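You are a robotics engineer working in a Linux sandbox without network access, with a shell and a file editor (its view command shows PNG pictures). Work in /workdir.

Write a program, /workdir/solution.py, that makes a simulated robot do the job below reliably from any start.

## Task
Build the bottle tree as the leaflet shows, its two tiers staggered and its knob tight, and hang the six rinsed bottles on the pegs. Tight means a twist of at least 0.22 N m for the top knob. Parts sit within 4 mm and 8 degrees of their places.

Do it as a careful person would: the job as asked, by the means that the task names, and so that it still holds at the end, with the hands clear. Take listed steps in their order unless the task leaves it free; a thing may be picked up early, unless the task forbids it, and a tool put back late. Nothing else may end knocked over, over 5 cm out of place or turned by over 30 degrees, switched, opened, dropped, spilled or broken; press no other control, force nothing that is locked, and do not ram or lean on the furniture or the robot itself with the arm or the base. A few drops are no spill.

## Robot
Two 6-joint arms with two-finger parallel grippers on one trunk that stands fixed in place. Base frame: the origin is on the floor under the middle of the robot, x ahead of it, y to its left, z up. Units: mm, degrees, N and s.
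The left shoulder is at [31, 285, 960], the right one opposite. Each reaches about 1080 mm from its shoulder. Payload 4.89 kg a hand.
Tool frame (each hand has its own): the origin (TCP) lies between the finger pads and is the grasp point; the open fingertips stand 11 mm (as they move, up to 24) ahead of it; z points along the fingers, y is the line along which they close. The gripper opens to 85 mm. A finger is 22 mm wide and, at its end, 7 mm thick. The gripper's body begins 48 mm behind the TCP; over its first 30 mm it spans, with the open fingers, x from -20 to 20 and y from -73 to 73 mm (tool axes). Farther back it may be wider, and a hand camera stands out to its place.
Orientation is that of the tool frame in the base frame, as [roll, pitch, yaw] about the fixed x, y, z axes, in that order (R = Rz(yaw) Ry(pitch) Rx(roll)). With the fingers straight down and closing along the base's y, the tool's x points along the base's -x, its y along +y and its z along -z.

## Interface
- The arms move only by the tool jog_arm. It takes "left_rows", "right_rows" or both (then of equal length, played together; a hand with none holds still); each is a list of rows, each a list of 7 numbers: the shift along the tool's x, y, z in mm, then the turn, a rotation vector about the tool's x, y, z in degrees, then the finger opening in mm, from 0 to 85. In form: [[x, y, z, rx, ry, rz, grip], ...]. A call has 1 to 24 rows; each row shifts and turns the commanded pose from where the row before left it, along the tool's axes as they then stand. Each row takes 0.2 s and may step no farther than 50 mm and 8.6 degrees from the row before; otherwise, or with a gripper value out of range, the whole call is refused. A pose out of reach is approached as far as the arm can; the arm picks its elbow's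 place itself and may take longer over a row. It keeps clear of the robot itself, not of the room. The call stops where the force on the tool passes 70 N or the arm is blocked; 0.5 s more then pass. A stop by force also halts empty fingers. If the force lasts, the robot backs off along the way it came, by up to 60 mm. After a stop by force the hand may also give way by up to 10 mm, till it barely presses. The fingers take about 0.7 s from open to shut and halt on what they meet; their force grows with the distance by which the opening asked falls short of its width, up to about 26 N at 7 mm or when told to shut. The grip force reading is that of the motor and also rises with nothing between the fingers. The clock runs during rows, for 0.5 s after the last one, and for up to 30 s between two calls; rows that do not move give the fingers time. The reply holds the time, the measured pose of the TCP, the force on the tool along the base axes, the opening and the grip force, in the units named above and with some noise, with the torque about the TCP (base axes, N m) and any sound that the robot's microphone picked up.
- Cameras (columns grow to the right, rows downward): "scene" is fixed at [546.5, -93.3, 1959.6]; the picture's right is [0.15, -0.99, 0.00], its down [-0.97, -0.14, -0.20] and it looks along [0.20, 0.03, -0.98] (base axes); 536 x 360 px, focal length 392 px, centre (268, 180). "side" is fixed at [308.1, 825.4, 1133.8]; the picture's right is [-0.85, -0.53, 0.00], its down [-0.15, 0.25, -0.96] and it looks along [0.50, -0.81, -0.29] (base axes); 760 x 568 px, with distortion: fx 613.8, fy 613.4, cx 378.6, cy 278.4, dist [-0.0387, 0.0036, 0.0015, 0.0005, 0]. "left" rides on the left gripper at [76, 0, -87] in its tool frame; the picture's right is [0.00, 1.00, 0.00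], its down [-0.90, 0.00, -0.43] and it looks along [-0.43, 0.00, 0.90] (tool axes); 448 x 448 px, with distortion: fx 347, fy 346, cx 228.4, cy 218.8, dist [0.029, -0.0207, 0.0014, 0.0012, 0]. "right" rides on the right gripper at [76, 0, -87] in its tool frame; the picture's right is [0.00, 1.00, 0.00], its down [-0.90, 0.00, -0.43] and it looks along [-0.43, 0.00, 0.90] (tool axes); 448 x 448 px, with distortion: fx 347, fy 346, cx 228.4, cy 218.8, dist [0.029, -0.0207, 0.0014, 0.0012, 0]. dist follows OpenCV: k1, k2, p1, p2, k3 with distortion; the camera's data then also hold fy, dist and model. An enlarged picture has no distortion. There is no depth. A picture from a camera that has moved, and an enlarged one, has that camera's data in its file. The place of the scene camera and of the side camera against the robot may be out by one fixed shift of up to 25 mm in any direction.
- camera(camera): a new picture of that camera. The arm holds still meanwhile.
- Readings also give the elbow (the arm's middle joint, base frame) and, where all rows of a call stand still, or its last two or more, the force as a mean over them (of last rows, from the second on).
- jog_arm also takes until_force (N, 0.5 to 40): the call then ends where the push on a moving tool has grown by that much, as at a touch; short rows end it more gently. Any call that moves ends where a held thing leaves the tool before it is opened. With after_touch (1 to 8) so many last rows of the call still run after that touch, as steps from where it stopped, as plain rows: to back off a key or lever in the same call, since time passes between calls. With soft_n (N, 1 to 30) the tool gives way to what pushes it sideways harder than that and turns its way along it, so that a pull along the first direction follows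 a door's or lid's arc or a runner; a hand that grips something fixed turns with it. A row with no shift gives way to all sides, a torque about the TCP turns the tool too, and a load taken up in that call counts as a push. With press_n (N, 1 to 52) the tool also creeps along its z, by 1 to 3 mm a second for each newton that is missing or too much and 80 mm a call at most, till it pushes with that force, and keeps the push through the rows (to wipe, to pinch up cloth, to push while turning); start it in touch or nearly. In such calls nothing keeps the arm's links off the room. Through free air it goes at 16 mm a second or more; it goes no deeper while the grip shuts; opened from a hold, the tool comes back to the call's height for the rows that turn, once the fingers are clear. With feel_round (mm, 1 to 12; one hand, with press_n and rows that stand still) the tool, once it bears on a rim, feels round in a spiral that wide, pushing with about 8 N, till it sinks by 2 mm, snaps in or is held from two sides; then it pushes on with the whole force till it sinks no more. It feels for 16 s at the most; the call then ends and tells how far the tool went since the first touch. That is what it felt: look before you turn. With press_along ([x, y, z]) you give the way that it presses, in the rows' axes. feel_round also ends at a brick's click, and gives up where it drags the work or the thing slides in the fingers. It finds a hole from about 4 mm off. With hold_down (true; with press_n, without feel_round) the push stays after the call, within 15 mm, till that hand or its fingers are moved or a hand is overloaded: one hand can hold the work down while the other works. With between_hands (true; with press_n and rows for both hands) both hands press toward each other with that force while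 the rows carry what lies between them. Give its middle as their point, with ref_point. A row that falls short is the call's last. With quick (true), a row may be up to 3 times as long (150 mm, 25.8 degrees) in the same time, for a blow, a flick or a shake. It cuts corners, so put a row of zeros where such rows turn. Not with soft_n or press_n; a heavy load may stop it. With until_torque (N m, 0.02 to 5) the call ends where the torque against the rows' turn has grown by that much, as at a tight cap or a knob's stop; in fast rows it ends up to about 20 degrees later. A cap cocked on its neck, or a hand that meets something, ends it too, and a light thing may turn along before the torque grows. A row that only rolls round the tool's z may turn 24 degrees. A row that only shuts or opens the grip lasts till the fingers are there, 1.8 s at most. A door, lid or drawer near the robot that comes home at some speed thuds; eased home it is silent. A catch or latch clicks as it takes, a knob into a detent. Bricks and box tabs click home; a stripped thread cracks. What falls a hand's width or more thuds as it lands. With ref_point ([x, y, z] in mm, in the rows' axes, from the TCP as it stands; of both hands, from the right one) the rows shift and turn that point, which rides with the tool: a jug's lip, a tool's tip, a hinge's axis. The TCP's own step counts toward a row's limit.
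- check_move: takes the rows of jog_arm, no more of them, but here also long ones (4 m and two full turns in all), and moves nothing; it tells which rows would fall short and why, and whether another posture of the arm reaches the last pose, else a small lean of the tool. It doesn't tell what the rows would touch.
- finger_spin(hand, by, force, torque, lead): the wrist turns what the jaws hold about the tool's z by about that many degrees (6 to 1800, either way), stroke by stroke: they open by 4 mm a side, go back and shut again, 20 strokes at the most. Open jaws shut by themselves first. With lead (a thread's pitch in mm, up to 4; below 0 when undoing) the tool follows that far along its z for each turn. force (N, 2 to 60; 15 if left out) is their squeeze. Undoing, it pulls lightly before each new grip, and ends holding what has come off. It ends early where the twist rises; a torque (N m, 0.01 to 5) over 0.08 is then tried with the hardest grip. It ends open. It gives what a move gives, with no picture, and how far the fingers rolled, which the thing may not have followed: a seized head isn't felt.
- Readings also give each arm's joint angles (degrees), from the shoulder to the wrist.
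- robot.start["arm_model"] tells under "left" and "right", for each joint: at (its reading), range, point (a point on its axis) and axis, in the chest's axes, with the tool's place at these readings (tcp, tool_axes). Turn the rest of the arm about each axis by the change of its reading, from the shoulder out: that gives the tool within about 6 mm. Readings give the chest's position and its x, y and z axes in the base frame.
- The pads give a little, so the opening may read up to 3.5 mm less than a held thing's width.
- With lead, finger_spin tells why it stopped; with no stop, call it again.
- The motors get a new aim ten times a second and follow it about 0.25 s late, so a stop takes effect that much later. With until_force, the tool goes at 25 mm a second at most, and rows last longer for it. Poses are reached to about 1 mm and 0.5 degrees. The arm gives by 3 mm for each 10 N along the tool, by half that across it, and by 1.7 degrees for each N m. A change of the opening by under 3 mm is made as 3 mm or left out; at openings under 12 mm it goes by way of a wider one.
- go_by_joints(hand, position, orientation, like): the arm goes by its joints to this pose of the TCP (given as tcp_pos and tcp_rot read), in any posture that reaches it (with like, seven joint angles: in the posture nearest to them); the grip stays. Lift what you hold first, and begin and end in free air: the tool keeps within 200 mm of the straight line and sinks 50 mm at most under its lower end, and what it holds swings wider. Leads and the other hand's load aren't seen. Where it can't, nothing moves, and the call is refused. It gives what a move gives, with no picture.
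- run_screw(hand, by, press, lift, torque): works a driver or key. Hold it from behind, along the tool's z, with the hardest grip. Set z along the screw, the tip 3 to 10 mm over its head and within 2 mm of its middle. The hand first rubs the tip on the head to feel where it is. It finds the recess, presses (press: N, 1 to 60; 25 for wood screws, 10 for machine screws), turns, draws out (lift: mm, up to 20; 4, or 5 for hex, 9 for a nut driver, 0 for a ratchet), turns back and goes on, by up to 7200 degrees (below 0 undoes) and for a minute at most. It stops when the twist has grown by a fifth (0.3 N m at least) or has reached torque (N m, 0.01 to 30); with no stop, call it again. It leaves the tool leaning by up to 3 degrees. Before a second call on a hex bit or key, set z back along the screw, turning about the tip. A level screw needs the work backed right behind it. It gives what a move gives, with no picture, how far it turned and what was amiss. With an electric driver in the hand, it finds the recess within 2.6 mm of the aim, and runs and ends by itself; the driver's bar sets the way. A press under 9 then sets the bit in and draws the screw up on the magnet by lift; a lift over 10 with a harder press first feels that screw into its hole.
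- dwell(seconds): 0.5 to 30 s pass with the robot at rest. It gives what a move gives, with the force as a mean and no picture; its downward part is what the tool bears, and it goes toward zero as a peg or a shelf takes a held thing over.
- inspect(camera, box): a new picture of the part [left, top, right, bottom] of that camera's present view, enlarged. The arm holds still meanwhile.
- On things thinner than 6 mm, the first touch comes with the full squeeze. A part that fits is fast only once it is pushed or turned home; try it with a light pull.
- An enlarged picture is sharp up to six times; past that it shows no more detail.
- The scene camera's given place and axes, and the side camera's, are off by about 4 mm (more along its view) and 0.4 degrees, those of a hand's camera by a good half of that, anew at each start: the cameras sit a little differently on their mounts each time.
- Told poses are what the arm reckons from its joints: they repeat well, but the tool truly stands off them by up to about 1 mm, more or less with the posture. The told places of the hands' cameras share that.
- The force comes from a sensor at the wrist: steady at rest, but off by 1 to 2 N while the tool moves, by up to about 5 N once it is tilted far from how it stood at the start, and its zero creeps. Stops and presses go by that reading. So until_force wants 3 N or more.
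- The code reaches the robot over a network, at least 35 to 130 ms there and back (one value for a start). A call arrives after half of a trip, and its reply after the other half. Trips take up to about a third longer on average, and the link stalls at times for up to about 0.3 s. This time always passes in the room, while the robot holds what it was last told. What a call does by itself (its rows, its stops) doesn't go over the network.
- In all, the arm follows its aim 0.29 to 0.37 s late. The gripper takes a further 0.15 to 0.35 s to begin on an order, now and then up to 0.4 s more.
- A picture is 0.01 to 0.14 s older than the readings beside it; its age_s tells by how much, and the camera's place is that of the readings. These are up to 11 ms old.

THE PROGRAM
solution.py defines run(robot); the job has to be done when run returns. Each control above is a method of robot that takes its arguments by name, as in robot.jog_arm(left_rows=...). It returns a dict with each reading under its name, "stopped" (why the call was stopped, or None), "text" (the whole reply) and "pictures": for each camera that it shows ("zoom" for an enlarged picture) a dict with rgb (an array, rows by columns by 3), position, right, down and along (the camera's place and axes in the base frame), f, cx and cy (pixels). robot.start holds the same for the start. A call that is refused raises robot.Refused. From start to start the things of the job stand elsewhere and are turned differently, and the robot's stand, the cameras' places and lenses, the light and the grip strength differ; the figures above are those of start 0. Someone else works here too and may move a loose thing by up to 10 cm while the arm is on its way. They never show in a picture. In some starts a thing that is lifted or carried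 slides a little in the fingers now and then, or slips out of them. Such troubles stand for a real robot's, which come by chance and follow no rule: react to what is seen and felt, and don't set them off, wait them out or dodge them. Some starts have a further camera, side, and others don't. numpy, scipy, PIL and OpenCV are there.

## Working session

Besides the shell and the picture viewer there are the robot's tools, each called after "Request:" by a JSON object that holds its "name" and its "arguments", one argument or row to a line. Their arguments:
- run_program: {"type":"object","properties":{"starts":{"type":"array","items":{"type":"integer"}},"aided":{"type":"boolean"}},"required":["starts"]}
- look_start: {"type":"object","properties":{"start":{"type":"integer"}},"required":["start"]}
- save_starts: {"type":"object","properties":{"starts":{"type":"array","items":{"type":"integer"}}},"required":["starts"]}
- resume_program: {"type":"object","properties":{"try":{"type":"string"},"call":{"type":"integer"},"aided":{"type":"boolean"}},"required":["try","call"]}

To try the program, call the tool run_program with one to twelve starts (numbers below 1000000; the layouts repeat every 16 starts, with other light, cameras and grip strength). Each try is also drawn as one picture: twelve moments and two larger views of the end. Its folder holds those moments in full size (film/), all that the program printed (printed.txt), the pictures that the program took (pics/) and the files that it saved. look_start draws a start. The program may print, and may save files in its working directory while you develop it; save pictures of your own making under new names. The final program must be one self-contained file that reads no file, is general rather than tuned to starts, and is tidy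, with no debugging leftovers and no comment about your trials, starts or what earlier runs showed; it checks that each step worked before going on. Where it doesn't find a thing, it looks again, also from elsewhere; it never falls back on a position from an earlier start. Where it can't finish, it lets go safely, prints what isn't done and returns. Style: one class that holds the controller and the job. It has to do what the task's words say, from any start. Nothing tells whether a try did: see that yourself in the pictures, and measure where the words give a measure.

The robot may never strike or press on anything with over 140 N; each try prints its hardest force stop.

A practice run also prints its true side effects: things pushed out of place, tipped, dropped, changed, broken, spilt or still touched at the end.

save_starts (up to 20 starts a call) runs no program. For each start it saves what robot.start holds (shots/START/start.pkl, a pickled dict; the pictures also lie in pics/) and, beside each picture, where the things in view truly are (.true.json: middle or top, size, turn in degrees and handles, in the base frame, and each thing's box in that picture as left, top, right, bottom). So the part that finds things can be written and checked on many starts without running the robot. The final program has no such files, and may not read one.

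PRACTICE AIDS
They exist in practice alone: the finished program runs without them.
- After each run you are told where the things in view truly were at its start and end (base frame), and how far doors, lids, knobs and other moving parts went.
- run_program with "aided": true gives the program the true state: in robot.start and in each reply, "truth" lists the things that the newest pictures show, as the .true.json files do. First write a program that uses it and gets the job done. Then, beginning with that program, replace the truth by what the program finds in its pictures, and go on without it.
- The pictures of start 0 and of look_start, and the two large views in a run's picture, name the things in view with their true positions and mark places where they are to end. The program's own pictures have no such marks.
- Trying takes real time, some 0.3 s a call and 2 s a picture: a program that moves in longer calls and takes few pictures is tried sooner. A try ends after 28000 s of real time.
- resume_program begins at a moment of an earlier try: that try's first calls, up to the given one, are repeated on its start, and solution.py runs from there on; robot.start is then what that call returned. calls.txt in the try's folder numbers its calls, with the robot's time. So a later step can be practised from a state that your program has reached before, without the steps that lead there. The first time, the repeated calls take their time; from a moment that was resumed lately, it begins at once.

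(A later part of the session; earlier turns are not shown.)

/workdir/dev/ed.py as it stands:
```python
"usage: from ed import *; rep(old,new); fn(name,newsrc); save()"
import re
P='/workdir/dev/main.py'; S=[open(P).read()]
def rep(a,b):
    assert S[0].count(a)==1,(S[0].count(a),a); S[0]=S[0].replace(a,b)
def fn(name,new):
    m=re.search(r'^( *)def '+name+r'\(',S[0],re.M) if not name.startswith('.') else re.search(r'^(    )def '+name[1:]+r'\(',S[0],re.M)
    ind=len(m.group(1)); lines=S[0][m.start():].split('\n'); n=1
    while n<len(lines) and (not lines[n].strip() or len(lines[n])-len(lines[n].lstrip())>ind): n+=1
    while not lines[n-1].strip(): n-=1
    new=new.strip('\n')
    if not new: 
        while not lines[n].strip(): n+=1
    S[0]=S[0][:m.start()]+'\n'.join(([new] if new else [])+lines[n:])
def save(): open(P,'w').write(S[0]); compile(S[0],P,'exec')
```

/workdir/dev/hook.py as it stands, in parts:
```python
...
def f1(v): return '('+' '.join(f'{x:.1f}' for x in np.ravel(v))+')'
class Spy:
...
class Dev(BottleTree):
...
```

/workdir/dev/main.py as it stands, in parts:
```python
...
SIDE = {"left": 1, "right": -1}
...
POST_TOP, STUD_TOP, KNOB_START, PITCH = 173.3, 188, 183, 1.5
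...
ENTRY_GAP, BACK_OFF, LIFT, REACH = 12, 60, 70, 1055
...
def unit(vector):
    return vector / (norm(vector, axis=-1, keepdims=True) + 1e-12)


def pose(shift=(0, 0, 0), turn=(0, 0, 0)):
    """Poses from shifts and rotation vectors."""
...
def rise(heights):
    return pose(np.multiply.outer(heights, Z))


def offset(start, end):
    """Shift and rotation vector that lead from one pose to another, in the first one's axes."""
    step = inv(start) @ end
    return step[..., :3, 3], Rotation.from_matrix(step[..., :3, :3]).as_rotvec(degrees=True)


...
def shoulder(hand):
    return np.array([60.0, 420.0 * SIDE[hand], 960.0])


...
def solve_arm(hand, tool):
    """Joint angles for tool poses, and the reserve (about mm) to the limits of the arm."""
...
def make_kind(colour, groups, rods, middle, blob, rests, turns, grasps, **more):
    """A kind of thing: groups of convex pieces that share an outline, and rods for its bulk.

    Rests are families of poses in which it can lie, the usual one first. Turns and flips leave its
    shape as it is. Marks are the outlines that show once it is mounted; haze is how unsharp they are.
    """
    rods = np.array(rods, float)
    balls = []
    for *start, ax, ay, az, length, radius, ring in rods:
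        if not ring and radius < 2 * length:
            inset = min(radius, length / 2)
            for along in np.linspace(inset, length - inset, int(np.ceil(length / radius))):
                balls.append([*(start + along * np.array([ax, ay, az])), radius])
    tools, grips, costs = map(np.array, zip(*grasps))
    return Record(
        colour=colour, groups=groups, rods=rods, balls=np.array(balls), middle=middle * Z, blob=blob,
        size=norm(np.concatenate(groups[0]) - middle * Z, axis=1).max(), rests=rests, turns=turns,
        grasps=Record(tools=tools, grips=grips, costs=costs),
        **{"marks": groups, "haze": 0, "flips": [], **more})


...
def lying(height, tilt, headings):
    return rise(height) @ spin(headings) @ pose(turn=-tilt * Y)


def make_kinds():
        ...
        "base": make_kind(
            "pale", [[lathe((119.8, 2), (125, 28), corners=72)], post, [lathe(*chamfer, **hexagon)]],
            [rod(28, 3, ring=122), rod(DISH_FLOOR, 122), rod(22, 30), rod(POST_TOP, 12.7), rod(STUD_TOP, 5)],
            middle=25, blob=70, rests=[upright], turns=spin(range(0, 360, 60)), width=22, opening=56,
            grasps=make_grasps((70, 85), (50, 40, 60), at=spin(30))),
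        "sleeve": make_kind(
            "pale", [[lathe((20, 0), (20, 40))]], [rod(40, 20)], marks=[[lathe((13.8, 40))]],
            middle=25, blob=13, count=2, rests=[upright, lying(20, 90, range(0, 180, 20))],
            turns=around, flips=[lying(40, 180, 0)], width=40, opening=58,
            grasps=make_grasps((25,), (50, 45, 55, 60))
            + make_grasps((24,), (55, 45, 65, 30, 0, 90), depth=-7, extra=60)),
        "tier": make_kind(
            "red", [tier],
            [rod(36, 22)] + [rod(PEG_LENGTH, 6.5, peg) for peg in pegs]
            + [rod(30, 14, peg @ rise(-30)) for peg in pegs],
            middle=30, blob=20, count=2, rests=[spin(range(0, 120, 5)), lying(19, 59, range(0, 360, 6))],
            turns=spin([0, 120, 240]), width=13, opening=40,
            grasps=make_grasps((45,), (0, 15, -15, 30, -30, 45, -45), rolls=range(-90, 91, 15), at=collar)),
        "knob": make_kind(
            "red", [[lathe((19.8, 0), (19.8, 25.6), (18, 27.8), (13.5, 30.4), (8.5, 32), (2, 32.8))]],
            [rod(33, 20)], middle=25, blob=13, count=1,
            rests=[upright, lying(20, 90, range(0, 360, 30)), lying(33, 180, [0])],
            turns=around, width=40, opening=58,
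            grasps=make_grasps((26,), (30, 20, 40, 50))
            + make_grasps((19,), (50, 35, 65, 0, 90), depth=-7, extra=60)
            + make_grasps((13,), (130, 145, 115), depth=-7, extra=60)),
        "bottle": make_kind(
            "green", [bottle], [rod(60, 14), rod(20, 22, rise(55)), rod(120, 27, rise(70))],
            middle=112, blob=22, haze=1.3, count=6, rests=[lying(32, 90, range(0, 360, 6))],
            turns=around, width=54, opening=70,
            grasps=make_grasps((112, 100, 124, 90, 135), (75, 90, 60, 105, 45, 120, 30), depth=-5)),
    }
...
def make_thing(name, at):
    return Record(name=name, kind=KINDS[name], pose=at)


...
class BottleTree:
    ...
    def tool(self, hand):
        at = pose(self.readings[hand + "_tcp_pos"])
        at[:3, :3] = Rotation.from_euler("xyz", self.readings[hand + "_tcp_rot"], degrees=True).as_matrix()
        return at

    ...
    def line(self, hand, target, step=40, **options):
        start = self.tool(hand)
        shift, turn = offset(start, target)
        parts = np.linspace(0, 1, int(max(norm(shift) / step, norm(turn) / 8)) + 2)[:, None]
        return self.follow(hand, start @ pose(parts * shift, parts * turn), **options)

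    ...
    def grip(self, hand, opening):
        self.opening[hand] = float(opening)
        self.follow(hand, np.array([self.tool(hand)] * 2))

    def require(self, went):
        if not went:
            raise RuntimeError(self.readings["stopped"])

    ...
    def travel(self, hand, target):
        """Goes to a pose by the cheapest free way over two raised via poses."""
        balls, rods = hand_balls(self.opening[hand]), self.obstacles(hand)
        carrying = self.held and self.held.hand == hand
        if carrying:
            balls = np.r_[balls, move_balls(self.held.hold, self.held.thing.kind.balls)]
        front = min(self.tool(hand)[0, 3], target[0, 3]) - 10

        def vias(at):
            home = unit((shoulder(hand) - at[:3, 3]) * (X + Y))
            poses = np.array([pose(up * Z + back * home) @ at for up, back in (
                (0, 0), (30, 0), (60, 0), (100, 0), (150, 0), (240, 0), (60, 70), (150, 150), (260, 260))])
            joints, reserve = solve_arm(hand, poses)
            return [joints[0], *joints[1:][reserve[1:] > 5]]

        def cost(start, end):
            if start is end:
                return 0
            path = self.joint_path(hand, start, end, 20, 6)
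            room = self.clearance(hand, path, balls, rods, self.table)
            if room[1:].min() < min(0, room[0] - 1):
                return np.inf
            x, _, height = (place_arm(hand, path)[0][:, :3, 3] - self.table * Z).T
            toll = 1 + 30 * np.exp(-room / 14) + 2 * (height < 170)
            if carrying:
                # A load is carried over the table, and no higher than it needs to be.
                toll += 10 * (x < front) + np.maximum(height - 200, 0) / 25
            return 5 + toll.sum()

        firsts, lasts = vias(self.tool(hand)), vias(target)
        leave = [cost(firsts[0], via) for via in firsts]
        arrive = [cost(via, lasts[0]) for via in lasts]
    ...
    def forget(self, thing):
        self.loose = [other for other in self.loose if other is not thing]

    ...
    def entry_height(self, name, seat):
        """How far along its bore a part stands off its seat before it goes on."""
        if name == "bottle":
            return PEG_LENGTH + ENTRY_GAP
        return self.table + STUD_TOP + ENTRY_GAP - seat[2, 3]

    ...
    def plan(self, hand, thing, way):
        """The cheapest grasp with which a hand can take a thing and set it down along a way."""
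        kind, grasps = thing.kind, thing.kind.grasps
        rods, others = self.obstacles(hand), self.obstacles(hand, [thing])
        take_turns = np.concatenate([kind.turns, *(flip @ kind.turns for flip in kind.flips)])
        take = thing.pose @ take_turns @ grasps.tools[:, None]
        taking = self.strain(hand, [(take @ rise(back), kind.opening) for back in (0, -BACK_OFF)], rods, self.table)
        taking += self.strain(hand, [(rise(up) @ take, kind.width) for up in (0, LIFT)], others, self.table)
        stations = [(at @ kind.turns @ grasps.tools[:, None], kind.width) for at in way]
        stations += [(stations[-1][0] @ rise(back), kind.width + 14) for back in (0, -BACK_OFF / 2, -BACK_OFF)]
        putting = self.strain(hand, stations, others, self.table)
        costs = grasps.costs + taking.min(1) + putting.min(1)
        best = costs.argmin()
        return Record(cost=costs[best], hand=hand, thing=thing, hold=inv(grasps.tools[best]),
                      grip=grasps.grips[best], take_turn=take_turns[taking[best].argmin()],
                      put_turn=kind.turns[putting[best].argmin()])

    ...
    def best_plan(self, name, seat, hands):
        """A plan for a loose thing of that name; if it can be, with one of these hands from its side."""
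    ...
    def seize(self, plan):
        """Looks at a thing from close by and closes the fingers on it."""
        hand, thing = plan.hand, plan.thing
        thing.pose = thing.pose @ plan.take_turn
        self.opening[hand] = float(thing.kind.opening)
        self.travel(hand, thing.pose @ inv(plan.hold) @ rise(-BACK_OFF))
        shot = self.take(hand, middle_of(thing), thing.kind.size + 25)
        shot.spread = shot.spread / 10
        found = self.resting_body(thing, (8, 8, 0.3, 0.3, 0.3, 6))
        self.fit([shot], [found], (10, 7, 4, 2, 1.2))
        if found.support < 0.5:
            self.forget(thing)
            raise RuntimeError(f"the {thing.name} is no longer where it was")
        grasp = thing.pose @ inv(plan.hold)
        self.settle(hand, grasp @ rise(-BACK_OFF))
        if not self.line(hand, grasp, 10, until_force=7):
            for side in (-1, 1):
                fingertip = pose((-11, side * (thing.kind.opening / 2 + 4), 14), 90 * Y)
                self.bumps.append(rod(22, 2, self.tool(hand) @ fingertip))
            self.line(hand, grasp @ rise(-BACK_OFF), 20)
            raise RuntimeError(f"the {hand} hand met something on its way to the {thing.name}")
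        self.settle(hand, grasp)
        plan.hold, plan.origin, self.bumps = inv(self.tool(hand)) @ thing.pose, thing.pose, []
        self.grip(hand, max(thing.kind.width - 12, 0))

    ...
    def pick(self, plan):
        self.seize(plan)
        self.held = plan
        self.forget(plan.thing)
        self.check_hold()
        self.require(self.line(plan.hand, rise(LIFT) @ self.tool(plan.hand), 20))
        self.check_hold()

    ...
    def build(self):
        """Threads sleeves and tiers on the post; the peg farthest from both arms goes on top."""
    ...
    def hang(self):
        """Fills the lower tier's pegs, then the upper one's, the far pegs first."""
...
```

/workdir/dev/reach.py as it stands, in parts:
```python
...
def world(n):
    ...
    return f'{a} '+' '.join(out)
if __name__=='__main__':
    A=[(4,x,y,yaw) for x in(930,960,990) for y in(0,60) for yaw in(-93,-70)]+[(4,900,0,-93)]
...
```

Request:
{"name": "run_program", "arguments": {
  "starts": [1,4,6,41,42],
  "aided": true
}}

```text
start 1: the program ran to its end; ended at 294 s after 270 calls; force stops 0; side effects: tree knob on the floor; picture: runs/015_start1/film.png
truly, at the start (base frame, mm): bottle tree base middle [880.0, -64.0, 834.0], turned -83.0 degrees; spacer sleeve middle [667.0, 99.0, 760.0], turned -128.0 degrees; peg tier middle [1067.0, 205.0, 789.0], turned 97.0 degrees; small wine bottle middle [739.0, 371.0, 773.0], turned -84.0 degrees; small wine bottle middle [748.0, 283.0, 773.0], turned -84.0 degrees; small wine bottle middle [756.0, 196.0, 773.0], turned -84.0 degrees; spacer sleeve middle [661.0, -125.0, 760.0], turned 110.0 degrees; peg tier middle [949.0, -353.0, 789.0], turned -93.0 degrees; small wine bottle middle [753.0, -260.0, 773.0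], turned -90.0 degrees; small wine bottle middle [753.0, -348.0, 773.0], turned -90.0 degrees; small wine bottle middle [753.0, -436.0, 773.0], turned -90.0 degrees; top knob middle [652.0, -39.0, 756.0], turned 10.0 degrees; bottle cradle middle [710.0, 277.0, 746.0], turned -84.0 degrees; bottle cradle middle [715.0, -350.0, 746.0], turned -90.0 degrees
truly, at the end (base frame, mm): bottle tree base middle [880.0, -64.0, 834.0], turned -83.0 degrees; spacer sleeve middle [879.0, -63.0, 858.0], turned 150.0 degrees; peg tier middle [899.0, -50.0, 927.0], turned 37.0 degrees; small wine bottle middle [739.0, 371.0, 773.0], turned -84.0 degrees; small wine bottle middle [748.0, 283.0, 773.0], turned -85.0 degrees; small wine bottle middle [756.0, 196.0, 773.0], turned -85.0 degrees; spacer sleeve middle [879.0, -64.0, 782.0], turned 129.0 degrees; peg tier middle [901.0, -73.0, 851.0], turned -22.0 degrees; small wine bottle middle [753.0, -260.0, 773.0], turned -90.0 degrees; small wine bottle middle [753.0, -348.0, 773.0], turned -90.0 degrees; small wine bottle middle [753.0, -436.0, 773.0], turned -90.0 degrees; top knob middle [554.0, 586.0, 20.0], turned 68.0 degrees; bottle cradle middle [710.0, 277.0, 746.0], turned -84.0 degrees; bottle cradle middle [715.0, -350.0, 746.0], turned -90.0 degrees
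The sleeve is on.
The tier is on.
The sleeve is on.
The tier is on.
knob: stopped in row 4 (right hand): the held thing left the tool; the commanded pose is now the measured one
knob: no knob is to be seen
knob: no knob is to be seen
knob: no knob is to be seen
knob: no knob is to be seen
Stopped: a knob could not be put in its place.
Not done: 1 parts are not on the post, the knob is not tight, 6 bottles do not hang.
real 540 cpu 19

start 4: the program ran to its end; ended at 801 s after 581 calls; force stops 0; side effects: none; picture: runs/015_start4/film.png
truly, at the start (base frame, mm): bottle tree base middle [881.0, 15.0, 834.0], turned -85.0 degrees; spacer sleeve middle [666.0, 83.0, 760.0], turned -11.0 degrees; peg tier middle [1010.0, 305.0, 789.0], turned 103.0 degrees; small wine bottle middle [751.0, 397.0, 773.0], turned -94.0 degrees; small wine bottle middle [744.0, 310.0, 773.0], turned -94.0 degrees; small wine bottle middle [737.0, 222.0, 773.0], turned -94.0 degrees; spacer sleeve middle [654.0, -118.0, 760.0], turned -93.0 degrees; peg tier middle [946.0, -307.0, 789.0], turned -87.0 degrees; small wine bottle middle [741.0, -239.0, 773.0], turned -89.0 degrees; small wine bottle middle [742.0, -327.0, 773.0], turned -89.0 degrees; small wine bottle middle [742.0, -415.0, 773.0], turned -89.0 degrees; top knob middle [668.0, 8.0, 756.0], turned -132.0 degrees; bottle cradle middle [704.0, -330.0, 746.0], turned -89.0 degrees; bottle cradle middle [706.0, 310.0, 746.0], turned -94.0 degrees
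truly, at the end (base frame, mm): bottle tree base middle [881.0, 14.0, 834.0], turned -86.0 degrees; spacer sleeve middle [880.0, 14.0, 858.0], turned -23.0 degrees; peg tier middle [879.0, 38.0, 927.0], turned 93.0 degrees; small wine bottle middle [875.0, 125.0, 985.0], turned 151.0 degrees; small wine bottle middle [972.0, 76.0, 909.0], turned 59.0 degrees; small wine bottle middle [780.0, 63.0, 909.0], turned -79.0 degrees; spacer sleeve middle [880.0, 15.0, 782.0], turned -71.0 degrees; peg tier middle [882.0, -10.0, 851.0], turned -86.0 degrees; small wine bottle middle [980.0, -36.0, 985.0], turned 87.0 degrees; small wine bottle middle [888.0, -97.0, 909.0], turned 58.0 degrees; small wine bottle middle [787.0, -46.0, 985.0], turned -21.0 degrees; top knob middle [881.0, 14.0, 930.0], turned -173.0 degrees; bottle cradle middle [704.0, -328.0, 746.0], turned -89.0 degrees; bottle cradle middle [706.0, 311.0, 746.0], turned -94.0 degrees
sleeve: the left hand does not hold the sleeve
The sleeve is on.
The tier is on.
The sleeve is on.
The tier is on.
The knob is tight.
Bottle 1 hangs.
Bottle 2 hangs.
Bottle 3 hangs.
bottle: stopped in row 6 (right hand): the held thing left the tool; the commanded pose is now the measured one
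Bottle 4 hangs.
Bottle 5 hangs.
Bottle 6 hangs.
The bottle tree is built and holds the six bottles.
real 2022 cpu 22

start 6: the program ran to its end; ended at 858 s after 562 calls; force stops 0; side effects: none; picture: runs/015_start6/film.png
truly, at the start (base frame, mm): bottle tree base middle [886.0, -44.0, 834.0], turned -172.0 degrees; spacer sleeve middle [683.0, 61.0, 760.0], turned -85.0 degrees; peg tier middle [1072.0, 231.0, 789.0], turned 37.0 degrees; small wine bottle middle [759.0, 345.0, 773.0], turned -87.0 degrees; small wine bottle middle [763.0, 257.0, 773.0], turned -87.0 degrees; small wine bottle middle [767.0, 169.0, 773.0], turned -87.0 degrees; spacer sleeve middle [659.0, -126.0, 760.0], turned -167.0 degrees; peg tier middle [942.0, -377.0, 789.0], turned -88.0 degrees; small wine bottle middle [737.0, -250.0, 773.0], turned -89.0 degrees; small wine bottle middle [737.0, -338.0, 773.0], turned -89.0 degrees; small wine bottle middle [738.0, -426.0, 773.0], turned -89.0 degrees; top knob middle [653.0, -39.0, 756.0], turned -119.0 degrees; bottle cradle middle [726.0, 253.0, 746.0], turned -87.0 degrees; bottle cradle middle [699.0, -340.0, 746.0], turned -89.0 degrees
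truly, at the end (base frame, mm): bottle tree base middle [879.0, -65.0, 834.0], turned -173.0 degrees; spacer sleeve middle [879.0, -65.0, 782.0], turned -107.0 degrees; peg tier middle [903.0, -62.0, 927.0], turned 7.0 degrees; small wine bottle middle [924.0, 36.0, 909.0], turned 103.0 degrees; small wine bottle middle [813.0, 25.0, 985.0], turned 91.0 degrees; small wine bottle middle [768.0, -78.0, 909.0], turned 41.0 degrees; spacer sleeve middle [879.0, -66.0, 858.0], turned -176.0 degrees; peg tier middle [893.0, -85.0, 851.0], turned -54.0 degrees; small wine bottle middle [835.0, -167.0, 985.0], turned 19.0 degrees; small wine bottle middle [945.0, -156.0, 909.0], turned 48.0 degrees; small wine bottle middle [990.0, -52.0, 985.0], turned 115.0 degrees; top knob middle [879.0, -65.0, 930.0], turned -126.0 degrees; bottle cradle middle [700.0, -339.0, 746.0], turned -89.0 degrees; bottle cradle middle [726.0, 253.0, 746.0], turned -87.0 degrees
The base has moved while it was measured.
The base is drawn within reach.
The sleeve is on.
The tier is on.
The sleeve is on.
The tier is on.
The knob is tight.
Bottle 1 hangs.
Bottle 2 hangs.
Bottle 3 hangs.
Bottle 4 hangs.
Bottle 5 hangs.
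Bottle 6 hangs.
The bottle tree is built and holds the six bottles.
real 1834 cpu 25

start 41: the program ran to its end; ended at 704 s after 480 calls; force stops 0; side effects: none; picture: runs/015_start41/film.png
truly, at the start (base frame, mm): bottle tree base middle [849.0, -66.0, 834.0], turned 1.0 degrees; spacer sleeve middle [666.0, 74.0, 760.0], turned -31.0 degrees; peg tier middle [1056.0, 239.0, 789.0], turned 21.0 degrees; small wine bottle middle [766.0, 376.0, 773.0], turned -89.0 degrees; small wine bottle middle [768.0, 288.0, 773.0], turned -89.0 degrees; small wine bottle middle [769.0, 200.0, 773.0], turned -89.0 degrees; spacer sleeve middle [666.0, -166.0, 760.0], turned -74.0 degrees; peg tier middle [960.0, -375.0, 789.0], turned 2.0 degrees; small wine bottle middle [729.0, -259.0, 773.0], turned -86.0 degrees; small wine bottle middle [735.0, -347.0, 773.0], turned -86.0 degrees; small wine bottle middle [740.0, -435.0, 773.0], turned -86.0 degrees; top knob middle [662.0, -56.0, 756.0], turned -79.0 degrees; bottle cradle middle [697.0, -351.0, 746.0], turned -86.0 degrees; bottle cradle middle [730.0, 285.0, 746.0], turned -89.0 degrees
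truly, at the end (base frame, mm): bottle tree base middle [850.0, -66.0, 834.0], turned 0.0 degrees; spacer sleeve middle [850.0, -66.0, 782.0], turned -47.0 degrees; peg tier middle [862.0, -47.0, 851.0], turned 60.0 degrees; small wine bottle middle [906.0, 30.0, 909.0], turned 97.0 degrees; small wine bottle middle [795.0, 30.0, 985.0], turned 87.0 degrees; small wine bottle middle [739.0, -67.0, 909.0], turned 35.0 degrees; spacer sleeve middle [849.0, -66.0, 858.0], turned -30.0 degrees; peg tier middle [839.0, -46.0, 927.0], turned 120.0 degrees; small wine bottle middle [795.0, -163.0, 985.0], turned -3.0 degrees; small wine bottle middle [905.0, -164.0, 909.0], turned 40.0 degrees; small wine bottle middle [962.0, -66.0, 985.0], turned 118.0 degrees; top knob middle [850.0, -66.0, 930.0], turned -96.0 degrees; bottle cradle middle [697.0, -351.0, 746.0], turned -86.0 degrees; bottle cradle middle [730.0, 286.0, 746.0], turned -89.0 degrees
The sleeve is on.
The tier is on.
The sleeve is on.
The tier is on.
The knob is tight.
Bottle 1 hangs.
Bottle 2 hangs.
Bottle 3 hangs.
Bottle 4 hangs.
Bottle 5 hangs.
Bottle 6 hangs.
The bottle tree is built and holds the six bottles.
real 1666 cpu 21

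start 42: the program ran to its end; ended at 770 s after 608 calls; force stops 0; side effects: none; picture: runs/015_start42/film.png
truly, at the start (base frame, mm): bottle tree base middle [866.0, -6.0, 834.0], turned -92.0 degrees; spacer sleeve middle [660.0, 85.0, 760.0], turned 152.0 degrees; peg tier middle [1131.0, 193.0, 789.0], turned -20.0 degrees; small wine bottle middle [725.0, 421.0, 773.0], turned -90.0 degrees; small wine bottle middle [725.0, 333.0, 773.0], turned -90.0 degrees; small wine bottle middle [725.0, 245.0, 773.0], turned -90.0 degrees; spacer sleeve middle [700.0, -154.0, 760.0], turned 88.0 degrees; peg tier middle [935.0, -294.0, 789.0], turned -90.0 degrees; small wine bottle middle [730.0, -235.0, 773.0], turned -89.0 degrees; small wine bottle middle [732.0, -323.0, 773.0], turned -89.0 degrees; small wine bottle middle [733.0, -411.0, 773.0], turned -89.0 degrees; top knob middle [698.0, -51.0, 756.0], turned -86.0 degrees; bottle cradle middle [687.0, 331.0, 746.0], turned -90.0 degrees; bottle cradle middle [694.0, -325.0, 746.0], turned -89.0 degrees
truly, at the end (base frame, mm): bottle tree base middle [869.0, -6.0, 834.0], turned -98.0 degrees; spacer sleeve middle [868.0, -6.0, 782.0], turned 129.0 degrees; peg tier middle [865.0, -29.0, 927.0], turned -99.0 degrees; small wine bottle middle [782.0, 64.0, 985.0], turned 103.0 degrees; small wine bottle middle [885.0, 105.0, 909.0], turned 119.0 degrees; small wine bottle middle [973.0, 35.0, 985.0], turned 103.0 degrees; spacer sleeve middle [869.0, -5.0, 858.0], turned 112.0 degrees; peg tier middle [887.0, -20.0, 851.0], turned -38.0 degrees; small wine bottle middle [765.0, -47.0, 909.0], turned -83.0 degrees; small wine bottle middle [956.0, -74.0, 909.0], turned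 116.0 degrees; small wine bottle middle [852.0, -115.0, 985.0], turned 24.0 degrees; top knob middle [869.0, -6.0, 930.0], turned -79.0 degrees; bottle cradle middle [687.0, 331.0, 746.0], turned -90.0 degrees; bottle cradle middle [694.0, -323.0, 746.0], turned -89.0 degrees
The sleeve is on.
The tier is on.
The sleeve is on.
The tier is on.
The knob is tight.
Bottle 1 hangs.
Bottle 2 hangs.
Bottle 3 hangs.
Bottle 4 hangs.
Bottle 5 hangs.
Bottle 6 hangs.
The bottle tree is built and holds the six bottles.
real 1874 cpu 44
```

```bash
cd /workdir
echo START1; grep -n -B8 -A8 "left the tool" runs/015_start1/moves.txt | cut -c1-190; echo START4; grep -n "plan \|identify\|reject\|SOUND\|left the tool" runs/015_start4/moves.txt | cut -c1-170 | sed -n 12,60p
```

```text
START1
122-  plan knob right cost 13 grasp (-0.0 0.0 26.0) lean 50
123-164 195.1 r travel<seize<seize 7 (483.2 -134.1 956.4) F (3.2 -0.6 1.4) M [-0.01, 0.44, 0.17] g 58.0  
124-165 197.0 r travel<seize<seize 6 (609.1 -50.5 804.3) F (2.7 -0.6 2.1) M [-0.02, 0.47, 0.17] g 58.0  
125-  fit23 seize knob seen 109 sup 0.99 at (653.1 -38.6 740.7) moved (0.1 0.3 0.2 -0.0 -0.1 1.2) err (1.1 0.4 1.2)
126-167 197.9 r line<settle<seize 1 (609.0 -52.4 805.4) F (3.4 -1.0 1.1) M [0.02, 0.44, 0.21] g 58.0  
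127-168 200.9 r line<seize<seize 7 (653.4 -38.5 767.3) F (3.4 -0.8 1.7) M [-0.02, 0.49, 0.21] g 58.0  
128-169 201.8 r line<settle<seize 1 (653.1 -38.8 766.6) F (3.1 -0.7 1.6) M [-0.03, 0.47, 0.18] g 58.0  
129-170 203.0 r grip<seize<seize 1 (653.0 -38.7 766.7) F (2.9 -0.9 2.1) M [-0.02, 0.5, 0.21] g 39.1  
130:171 204.7 r line<pick<mount 4 (652.5 -38.8 836.2) F (3.4 -0.4 0.9) M [-0.04, 0.4, 0.15] g 28.1  stopped in row 4 (right hand): the held thing left the tool; the commanded pose is now the
131-172 206.2 r grip<release<let_go 1 (652.5 -38.8 836.3) F (3.3 -0.4 1.0) M [-0.04, 0.4, 0.15] g 58.0  heard: thud, thud SOUND heard: thud, thud
132-173 207.6 r line<release<let_go 4 (608.3 -52.3 874.7) F (3.2 -0.2 1.6) M [-0.05, 0.45, 0.14] g 58.0  
133-174 210.8 r travel<park<track 12 (479.4 -326.6 1114.4) F (2.8 -0.2 2.1) M [-0.15, 0.47, 0.18] g 58.0  
134-  fit24 track base seen 1214 sup 0.92 at (880.0 -63.7 740.8) moved (-0.9 0.9 0.3 0.0 0.0 0.1) err (-0.0 0.3 0.8) yaw 0.5
135-  fit25 in_place knob seen 122 sup 0.02 at (879.8 -64.0 922.8) moved (-0.5 -0.0 -1.0 0.1 -0.6 -0.0) err (342.8 -607.0 919.3)
136-  reject knob of 14 at (1196.3 -371.6 765.5)
137-  reject knob of 14 at (1196.3 -371.6 765.5)
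138-185 215.0 l travel<lookouts<survey 7 (701.8 261.6 1202.5) F (-0.1 0.1 -0.5) M [0.0, -0.01, -0.02] g 26.7  
START4
36:  plan sleeve left cost 31 grasp (0.0 0.0 25.0) lean 50
52:82 81.8 l line<slide<put 14 (884.2 13.4 836.0) F (-1.5 0.6 -0.8) M [-0.08, -0.29, 0.04] g 28.3  stopped in row 10 (left hand): the held thing left the tool; the comman
59:  plan tier right cost 6 grasp (77.7 -0.0 69.5) lean 38
83:  plan sleeve left cost 29 grasp (-0.0 0.0 25.0) lean 45
105:  plan tier left cost 8 grasp (77.7 -0.0 69.5) lean 38
128:  plan knob right cost 13 grasp (-0.0 0.0 26.0) lean 50
358:  plan bottle left cost 25 grasp (-5.0 0.0 135.0) lean 90
379:  plan bottle right cost 14 grasp (-4.8 0.0 125.3) lean 75
403:  plan bottle left cost 16 grasp (-3.5 -0.0 115.5) lean 45
423:  plan bottle right cost 17 grasp (-5.0 0.0 112.0) lean 90
432:stopped in row 6 (right hand): the held thing left the tool; the commanded pose is now the measured one SOUND heard: thud
438:  identify bottle by scene of 1 score 0.93 at (775.9 -236.5 774.0) tilt 81 err (-0.3 2.1 3.2) truetilt 99
439:  plan bottle right cost 14 grasp (-5.0 0.0 112.0) lean 90
463:  plan bottle left cost 13 grasp (-4.8 0.0 113.3) lean 75
485:  plan bottle right cost 17 grasp (-3.5 -0.0 115.5) lean 45
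```

```bash
cd /workdir; grep -n -A16 "plan base" runs/015_start6/moves.txt | cut -c1-170; grep "fit_base" runs/015_start6/moves.txt | cut -c1-150 | sed -n '1p;10p;11p;20p;21p;30p'; grep -n -A14 -m1 "plan sleeve" runs/015_start4/moves.txt | cut -c1-170
```

```text
49:  plan base right cost 3 grasp (0.0 0.0 70.0) lean 50
50-95 114.1 r travel<seize<seize 11 (742.5 -161.4 997.6) F (-0.9 0.3 0.0) M [-0.06, -0.09, -0.01] g 56.4  
51-96 116.7 r travel<seize<seize 5 (884.3 -110.1 850.4) F (-0.9 0.8 0.3) M [-0.11, -0.04, -0.06] g 56.4  
52-  fit11 seize base seen 227 sup 0.91 at (927.5 -125.6 740.6) moved (-0.4 0.4 -0.2 -0.0 0.1 -0.3) err (-0.5 0.4 0.6) yaw 0.1
53-98 117.7 r line<settle<seize 1 (885.1 -109.3 849.2) F (-1.0 0.3 0.3) M [-0.06, -0.05, 0.0] g 56.4  
54-99 121.0 r line<seize<seize 6 (927.5 -125.8 810.8) F (-1.2 0.6 0.1) M [-0.1, -0.08, -0.03] g 56.4  
55-100 122.7 r grip<seize<seize 1 (927.4 -125.7 810.9) F (-0.8 0.7 0.8) M [-0.17, 0.1, -0.16] g 22.0  
56-101 127.0 r line<draw_near<mount 11 (870.7 -62.9 807.7) F (1.6 -3.9 0.0) M [-0.11, 0.01, -0.01] g 22.0  
57-102 128.7 r grip<release<draw_near 1 (870.4 -62.6 807.7) F (-0.8 0.5 0.2) M [-0.06, -0.05, -0.03] g 56.8  
58-103 130.0 r line<release<draw_near 3 (827.2 -44.4 850.0) F (-0.5 0.7 -0.1) M [-0.11, -0.04, -0.07] g 56.8  
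59-104 134.5 r travel<park<lookouts 18 (478.7 -327.1 1112.1) F (-0.7 -0.5 -0.6) M [0.08, -0.07, -0.01] g 56.8  
60-108 139.4 l travel<views_of_base<calibrate 17 (879.4 83.8 934.3) F (1.7 1.9 -2.8) M [-0.42, 0.25, -0.19] g 85.1  
61-111 141.7 l travel<views_of_base<calibrate 5 (740.3 141.7 1084.0) F (1.7 1.5 -2.9) M [-0.4, 0.25, -0.22] g 85.1  
62-112 147.0 l travel<views_of_base<calibrate 23 (747.9 -139.1 934.0) F (0.2 -1.3 -2.0) M [0.21, -0.26, 0.18] g 85.1  
63-115 151.7 l travel<views_of_base<calibrate 17 (724.1 55.1 1095.4) F (2.0 0.9 -5.1) M [-0.57, -0.22, -0.3] g 85.1  
64-116 153.2 l travel<views_of_base<calibrate 4 (725.6 54.4 945.2) F (2.6 1.5 -4.7) M [-0.49, -0.18, -0.39] g 85.1  
65-119 157.9 l travel<park<views_of_base 18 (476.9 326.6 1113.6) F (1.6 0.7 -1.9) M [-0.15, 0.07, -0.14] g 85.1  
  fit1 fit_base base seen 1940 sup 0.90 at (927.8 -126.0 740.8) moved (6.4 7.5 1.9 -0.0 -0.0 0.0) err (-0.2 0.0 0.8) yaw -9.0
  fit10 fit_base base seen 3397 sup 0.92 at (927.9 -126.0 740.8) moved (-0.1 -0.0 0.0 0.0 0.0 -0.0) err (-0.1 0.0 0.8) yaw 0.4
  fit12 fit_base base seen 1952 sup 0.93 at (877.5 -65.0 740.8) moved (-0.5 0.1 -1.1 0.1 -0.0 -0.0) err (-0.5 0.0 0.8) yaw 0.1
  fit21 fit_base base seen 3373 sup 0.92 at (877.6 -65.1 740.9) moved (-0.0 0.2 -0.1 0.0 -0.0 0.0) err (-0.4 -0.1 0.9) yaw 0.3
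36:  plan sleeve left cost 31 grasp (0.0 0.0 25.0) lean 50
37-66 59.1 l travel<seize<seize 11 (504.2 9.8 953.5) F (-1.7 0.8 -1.0) M [-0.12, -0.33, 0.05] g 58.3  
38-67 61.0 l travel<seize<seize 6 (615.2 -92.8 805.5) F (-2.3 0.6 -0.8) M [-0.1, -0.36, 0.13] g 58.3  
39-  fit11 seize sleeve seen 128 sup 1.00 at (656.8 -118.8 741.9) moved (2.3 -1.5 0.3 0.1 0.1 -0.2) err (2.8 -0.8 1.9)
40-69 62.0 l line<settle<seize 1 (618.1 -93.5 805.2) F (-1.8 0.7 -1.1) M [-0.15, -0.36, 0.07] g 58.3  
41-70 65.0 l line<seize<seize 7 (657.7 -119.2 767.5) F (-1.8 0.4 -0.9) M [-0.09, -0.32, 0.09] g 58.3  
42-71 65.9 l line<settle<seize 1 (656.4 -118.6 766.5) F (-1.5 0.6 -0.8) M [-0.1, -0.29, 0.05] g 58.3  
43-72 67.2 l grip<seize<seize 1 (656.5 -118.6 766.9) F (-1.6 0.1 -0.5) M [-0.03, -0.32, 0.11] g 39.5  
44-73 68.7 l line<pick<mount 4 (656.9 -118.1 836.4) F (-1.3 1.1 -1.6) M [-0.15, -0.33, -0.02] g 39.5  
45-74 70.1 l travel<put<mount 3 (657.0 -118.7 936.9) F (-1.8 0.5 -1.4) M [-0.1, -0.35, 0.07] g 39.5  
46-75 72.2 l travel<put<mount 7 (880.0 16.7 966.3) F (-1.9 0.7 -1.4) M [-0.09, -0.37, 0.06] g 39.5  
47-76 73.1 l line<settle<put 1 (880.5 15.4 966.1) F (-1.7 0.9 -1.7) M [-0.14, -0.38, 0.03] g 39.5  
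48-  fit12 measure_hold sleeve seen 139 sup 0.88 at (879.5 16.7 941.6) moved (-2.1 0.6 0.1 -0.2 -0.1 -0.5) err (1.5 0.7 1.6)
49-  fit12 measure_hold base seen 380 sup 0.92 at (882.5 14.5 742.1) moved (1.6 0.0 0.3 -0.0 0.0 -0.0) err (1.5 -0.5 2.1) yaw 0.0
50-80 74.2 l line<settle<put 1 (883.7 13.1 966.5) F (-2.0 1.0 -1.3) M [-0.14, -0.36, 0.02] g 39.5  
```

```bash
cd /workdir/dev; cp main.py main_v5.py; python3 - <<'E'
from ed import *
rep('''        front = min(self.tool(hand)[0, 3], target[0, 3]) - 10
''','')
rep('''        def vias(at):
            home = unit((shoulder(hand) - at[:3, 3]) * (X + Y))
            poses = np.array([pose(up * Z + back * home) @ at for up, back in (
                (0, 0), (30, 0), (60, 0), (100, 0), (150, 0), (240, 0), (60, 70), (150, 150), (260, 260))])
            joints, reserve = solve_arm(hand, poses)
''','''        def vias(at, other):
            home, onward = (unit((goal - at[:3, 3]) * (X + Y)) for goal in (shoulder(hand), other[:3, 3]))
            shifts = [up * Z for up in (0, 30, 60, 100, 150, 240)]
            shifts += [up * (Z + home) for up in (60, 150, 260)] + [up * Z + 70 * onward for up in (50, 110)]
            joints, reserve = solve_arm(hand, pose(shifts) @ at)
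''')
rep('''            toll = 1 + 30 * np.exp(-room / 14) + 2 * (height < 170)
            if carrying:
                # A load is carried over the table, and no higher than it needs to be.
                toll += 10 * (x < front) + np.maximum(height - 200, 0) / 25
            return 5 + toll.sum()

        firsts, lasts = vias(self.tool(hand)), vias(target)
''','''            if carrying:
                # A load is carried no higher than it needs to be, and away from the table's front.
                toll = height / 50 * (0.6 + np.maximum(self.base.pose[0, 3] - 110 - x, 0) / 60)
            else:
                toll = 2 * (height < 170)
            return 5 + (1 + 30 * np.exp(-room / 14) + toll).sum()

        firsts, lasts = vias(self.tool(hand), target), vias(target, self.tool(hand))
''')
rep('''        """Goes to a pose by the cheapest free way over two raised via poses."""''','''        """Goes to a pose by the cheapest free way over two via poses."""''')
rep('''**{"marks": groups, "haze": 0, "flips": [], **more})''','''**{"marks": groups, "haze": 0, "flips": [], "lift": LIFT, **more})''')
rep('''            turns=around, flips=[lying(40, 180, 0)], width=40, opening=58,''','''            turns=around, flips=[lying(40, 180, 0)], width=40, opening=58, lift=20,''')
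rep('''            turns=around, width=40, opening=58,
''','''            turns=around, width=40, opening=58, lift=20,
''')
rep('''for up in (0, LIFT)], others''','''for up in (0, kind.lift)], others''')
rep('''        self.require(self.line(plan.hand, rise(LIFT) @ self.tool(plan.hand), 20))''','''        self.require(self.line(plan.hand, rise(plan.thing.kind.lift) @ self.tool(plan.hand), 20))''')
rep('''        self.grip(hand, max(thing.kind.width - 12, 0))''','''        self.grip(hand, thing.kind.width - 8)''')
save()
E
cat > h_stress.py <<'E'
import random
class Drop(Dev):
    cut=None; todo=False; rnd=random.Random()
    def follow(s,hand,path,**o):
        if s.cut is not None and s.held:
            n=len(path)-1
            if s.cut<n:
                rows=np.c_[(*offset(path[:-1],path[1:]),np.where(np.arange(n)<s.cut,s.opening[hand],s.opening[hand]+24))][:s.cut+3][-24:].tolist()
                s.opening[hand]+=24; s.cut=None; s.todo=False
                s.readings=s.robot.jog_arm(**{hand+'_rows':rows}); s.readings=s.robot.dwell(seconds=.5); raise RuntimeError('TEST DROP at '+f1(s.tool(hand)[:3,3]))
            s.cut-=n
        return Dev.follow(s,hand,path,**o)
    def pick(s,plan):
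        s.cut=s.rnd.randrange(0,{'sleeve':8,'knob':10,'tier':12,'bottle':22}[plan.thing.name]) if s.todo else None; Dev.pick(s,plan)
    def measure_hold(s,*a): s.cut=None; s.todo=False; return Dev.measure_hold(s,*a)
    def mount(s,name,*a): s.todo=name!='bottle' or s.rnd.random()<.5; return Dev.mount(s,name,*a)
    def fasten(s): s.mount('knob',s.base,rise(KNOB_START)); print('knob on')
    def set_aside(s,*a): print('set aside',a[0]); Dev.set_aside(s,*a)
def run(robot):
    t=time.time(); Drop(Spy(robot)).run(); print('real',round(time.time()-t),'cpu',round(time.process_time()))
E
cat > t_route.py <<'E'
"offline: carry routes"
from reach import *
def routes(n):
    s=world(n); out=[]; log=[]
    def put(h,at): s.readings[h+'_tcp_pos']=at[:3,3]; s.readings[h+'_tcp_rot']=Rotation.from_matrix(at[:3,:3]).as_euler('xyz',degrees=True)
    def follow(h,path,**o): log.append(f1(path[-1][:3,3]-740*Z).replace('.0','')); log[-1]='('+' '.join(str(int(v)) for v in path[-1][:3,3]-740*Z)+')'; put(h,path[-1]); return True
    s.follow=follow
    def mount(name,carrier,place,hands=tuple(SIDE)):
        seat=carrier.pose@place; p=s.best_plan(name,seat,hands); h=p.hand; park=s.tool(h); s.forget(p.thing); s.held=p; s.opening[h]=p.thing.kind.width-8
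        log.clear(); follow(h,[rise(p.thing.kind.lift)@p.thing.pose@p.take_turn@inv(p.hold)])
        s.travel(h,seat@p.put_turn@rise(s.entry_height(name,seat))@inv(p.hold)); out.append(f'{name} {h[0]} '+' '.join(log)); put(h,park); s.held=None
        t=make_thing(name,seat); s.mounted.append(t); return t
    s.mount=mount; main.print=lambda *a:None
    s.build(); k=mount('knob',s.base,rise(KNOB_START)); s.hang(); return '\n'.join(out)
if __name__=='__main__':
    with mp.Pool(2) as p:
        for r in p.imap(routes,map(int,sys.argv[1:])): print(r)
E
export OMP_NUM_THREADS=1 OPENBLAS_NUM_THREADS=1; time python3 t_route.py 1 8
```

```text
sleeve l (661 -125 45) (812 -82 275) (880 -64 225)
tier r (885 -287 139) (842 -176 319) (817 -110 269)
sleeve l (667 99 45) (824 -21 275) (880 -64 225)
tier l (1007 135 139) (861 11 319) (808 -33 269)
knob r (652 -39 45) (824 -87 286) (880 -63 226)
bottle r (734 -348 107) (734 -348 137) (1037 -132 289) (1037 -132 259)
bottle l (708 367 107) (852 116 295) (852 116 265)
bottle r (733 -260 107) (734 -237 305) (735 -167 255)
bottle l (708 278 108) (1026 50 411) (1026 50 351)
bottle r (734 -436 107) (897 -235 334)
bottle l (735 193 106) (735 193 346) (719 7 395) (719 7 335)
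sleeve r (689 75 45) (818 -2 275) (878 -38 225)
tier r (938 -347 139) (830 -112 319) (800 -48 269)
sleeve r (665 -220 45) (824 -84 275) (878 -38 225)
tier l (1037 321 139) (871 80 319) (831 23 269)
knob l (692 -29 45) (692 -29 195) (808 -35 276) (878 -39 226)
bottle r (720 -393 107) (984 -182 298) (984 -182 268)
bottle l (710 375 107) (944 129 296) (944 129 266)
bottle l (717 287 107) (694 12 383) (688 -57 273)
bottle r (751 -483 108) (895 -77 466) (1034 -21 316)
bottle r (734 -306 107) (768 -255 385) (807 -197 335)
bottle l (756 205 107) (760 169 382) (768 99 332)
real	0m5.962s
user	0m9.796s
sys	0m1.496s
```

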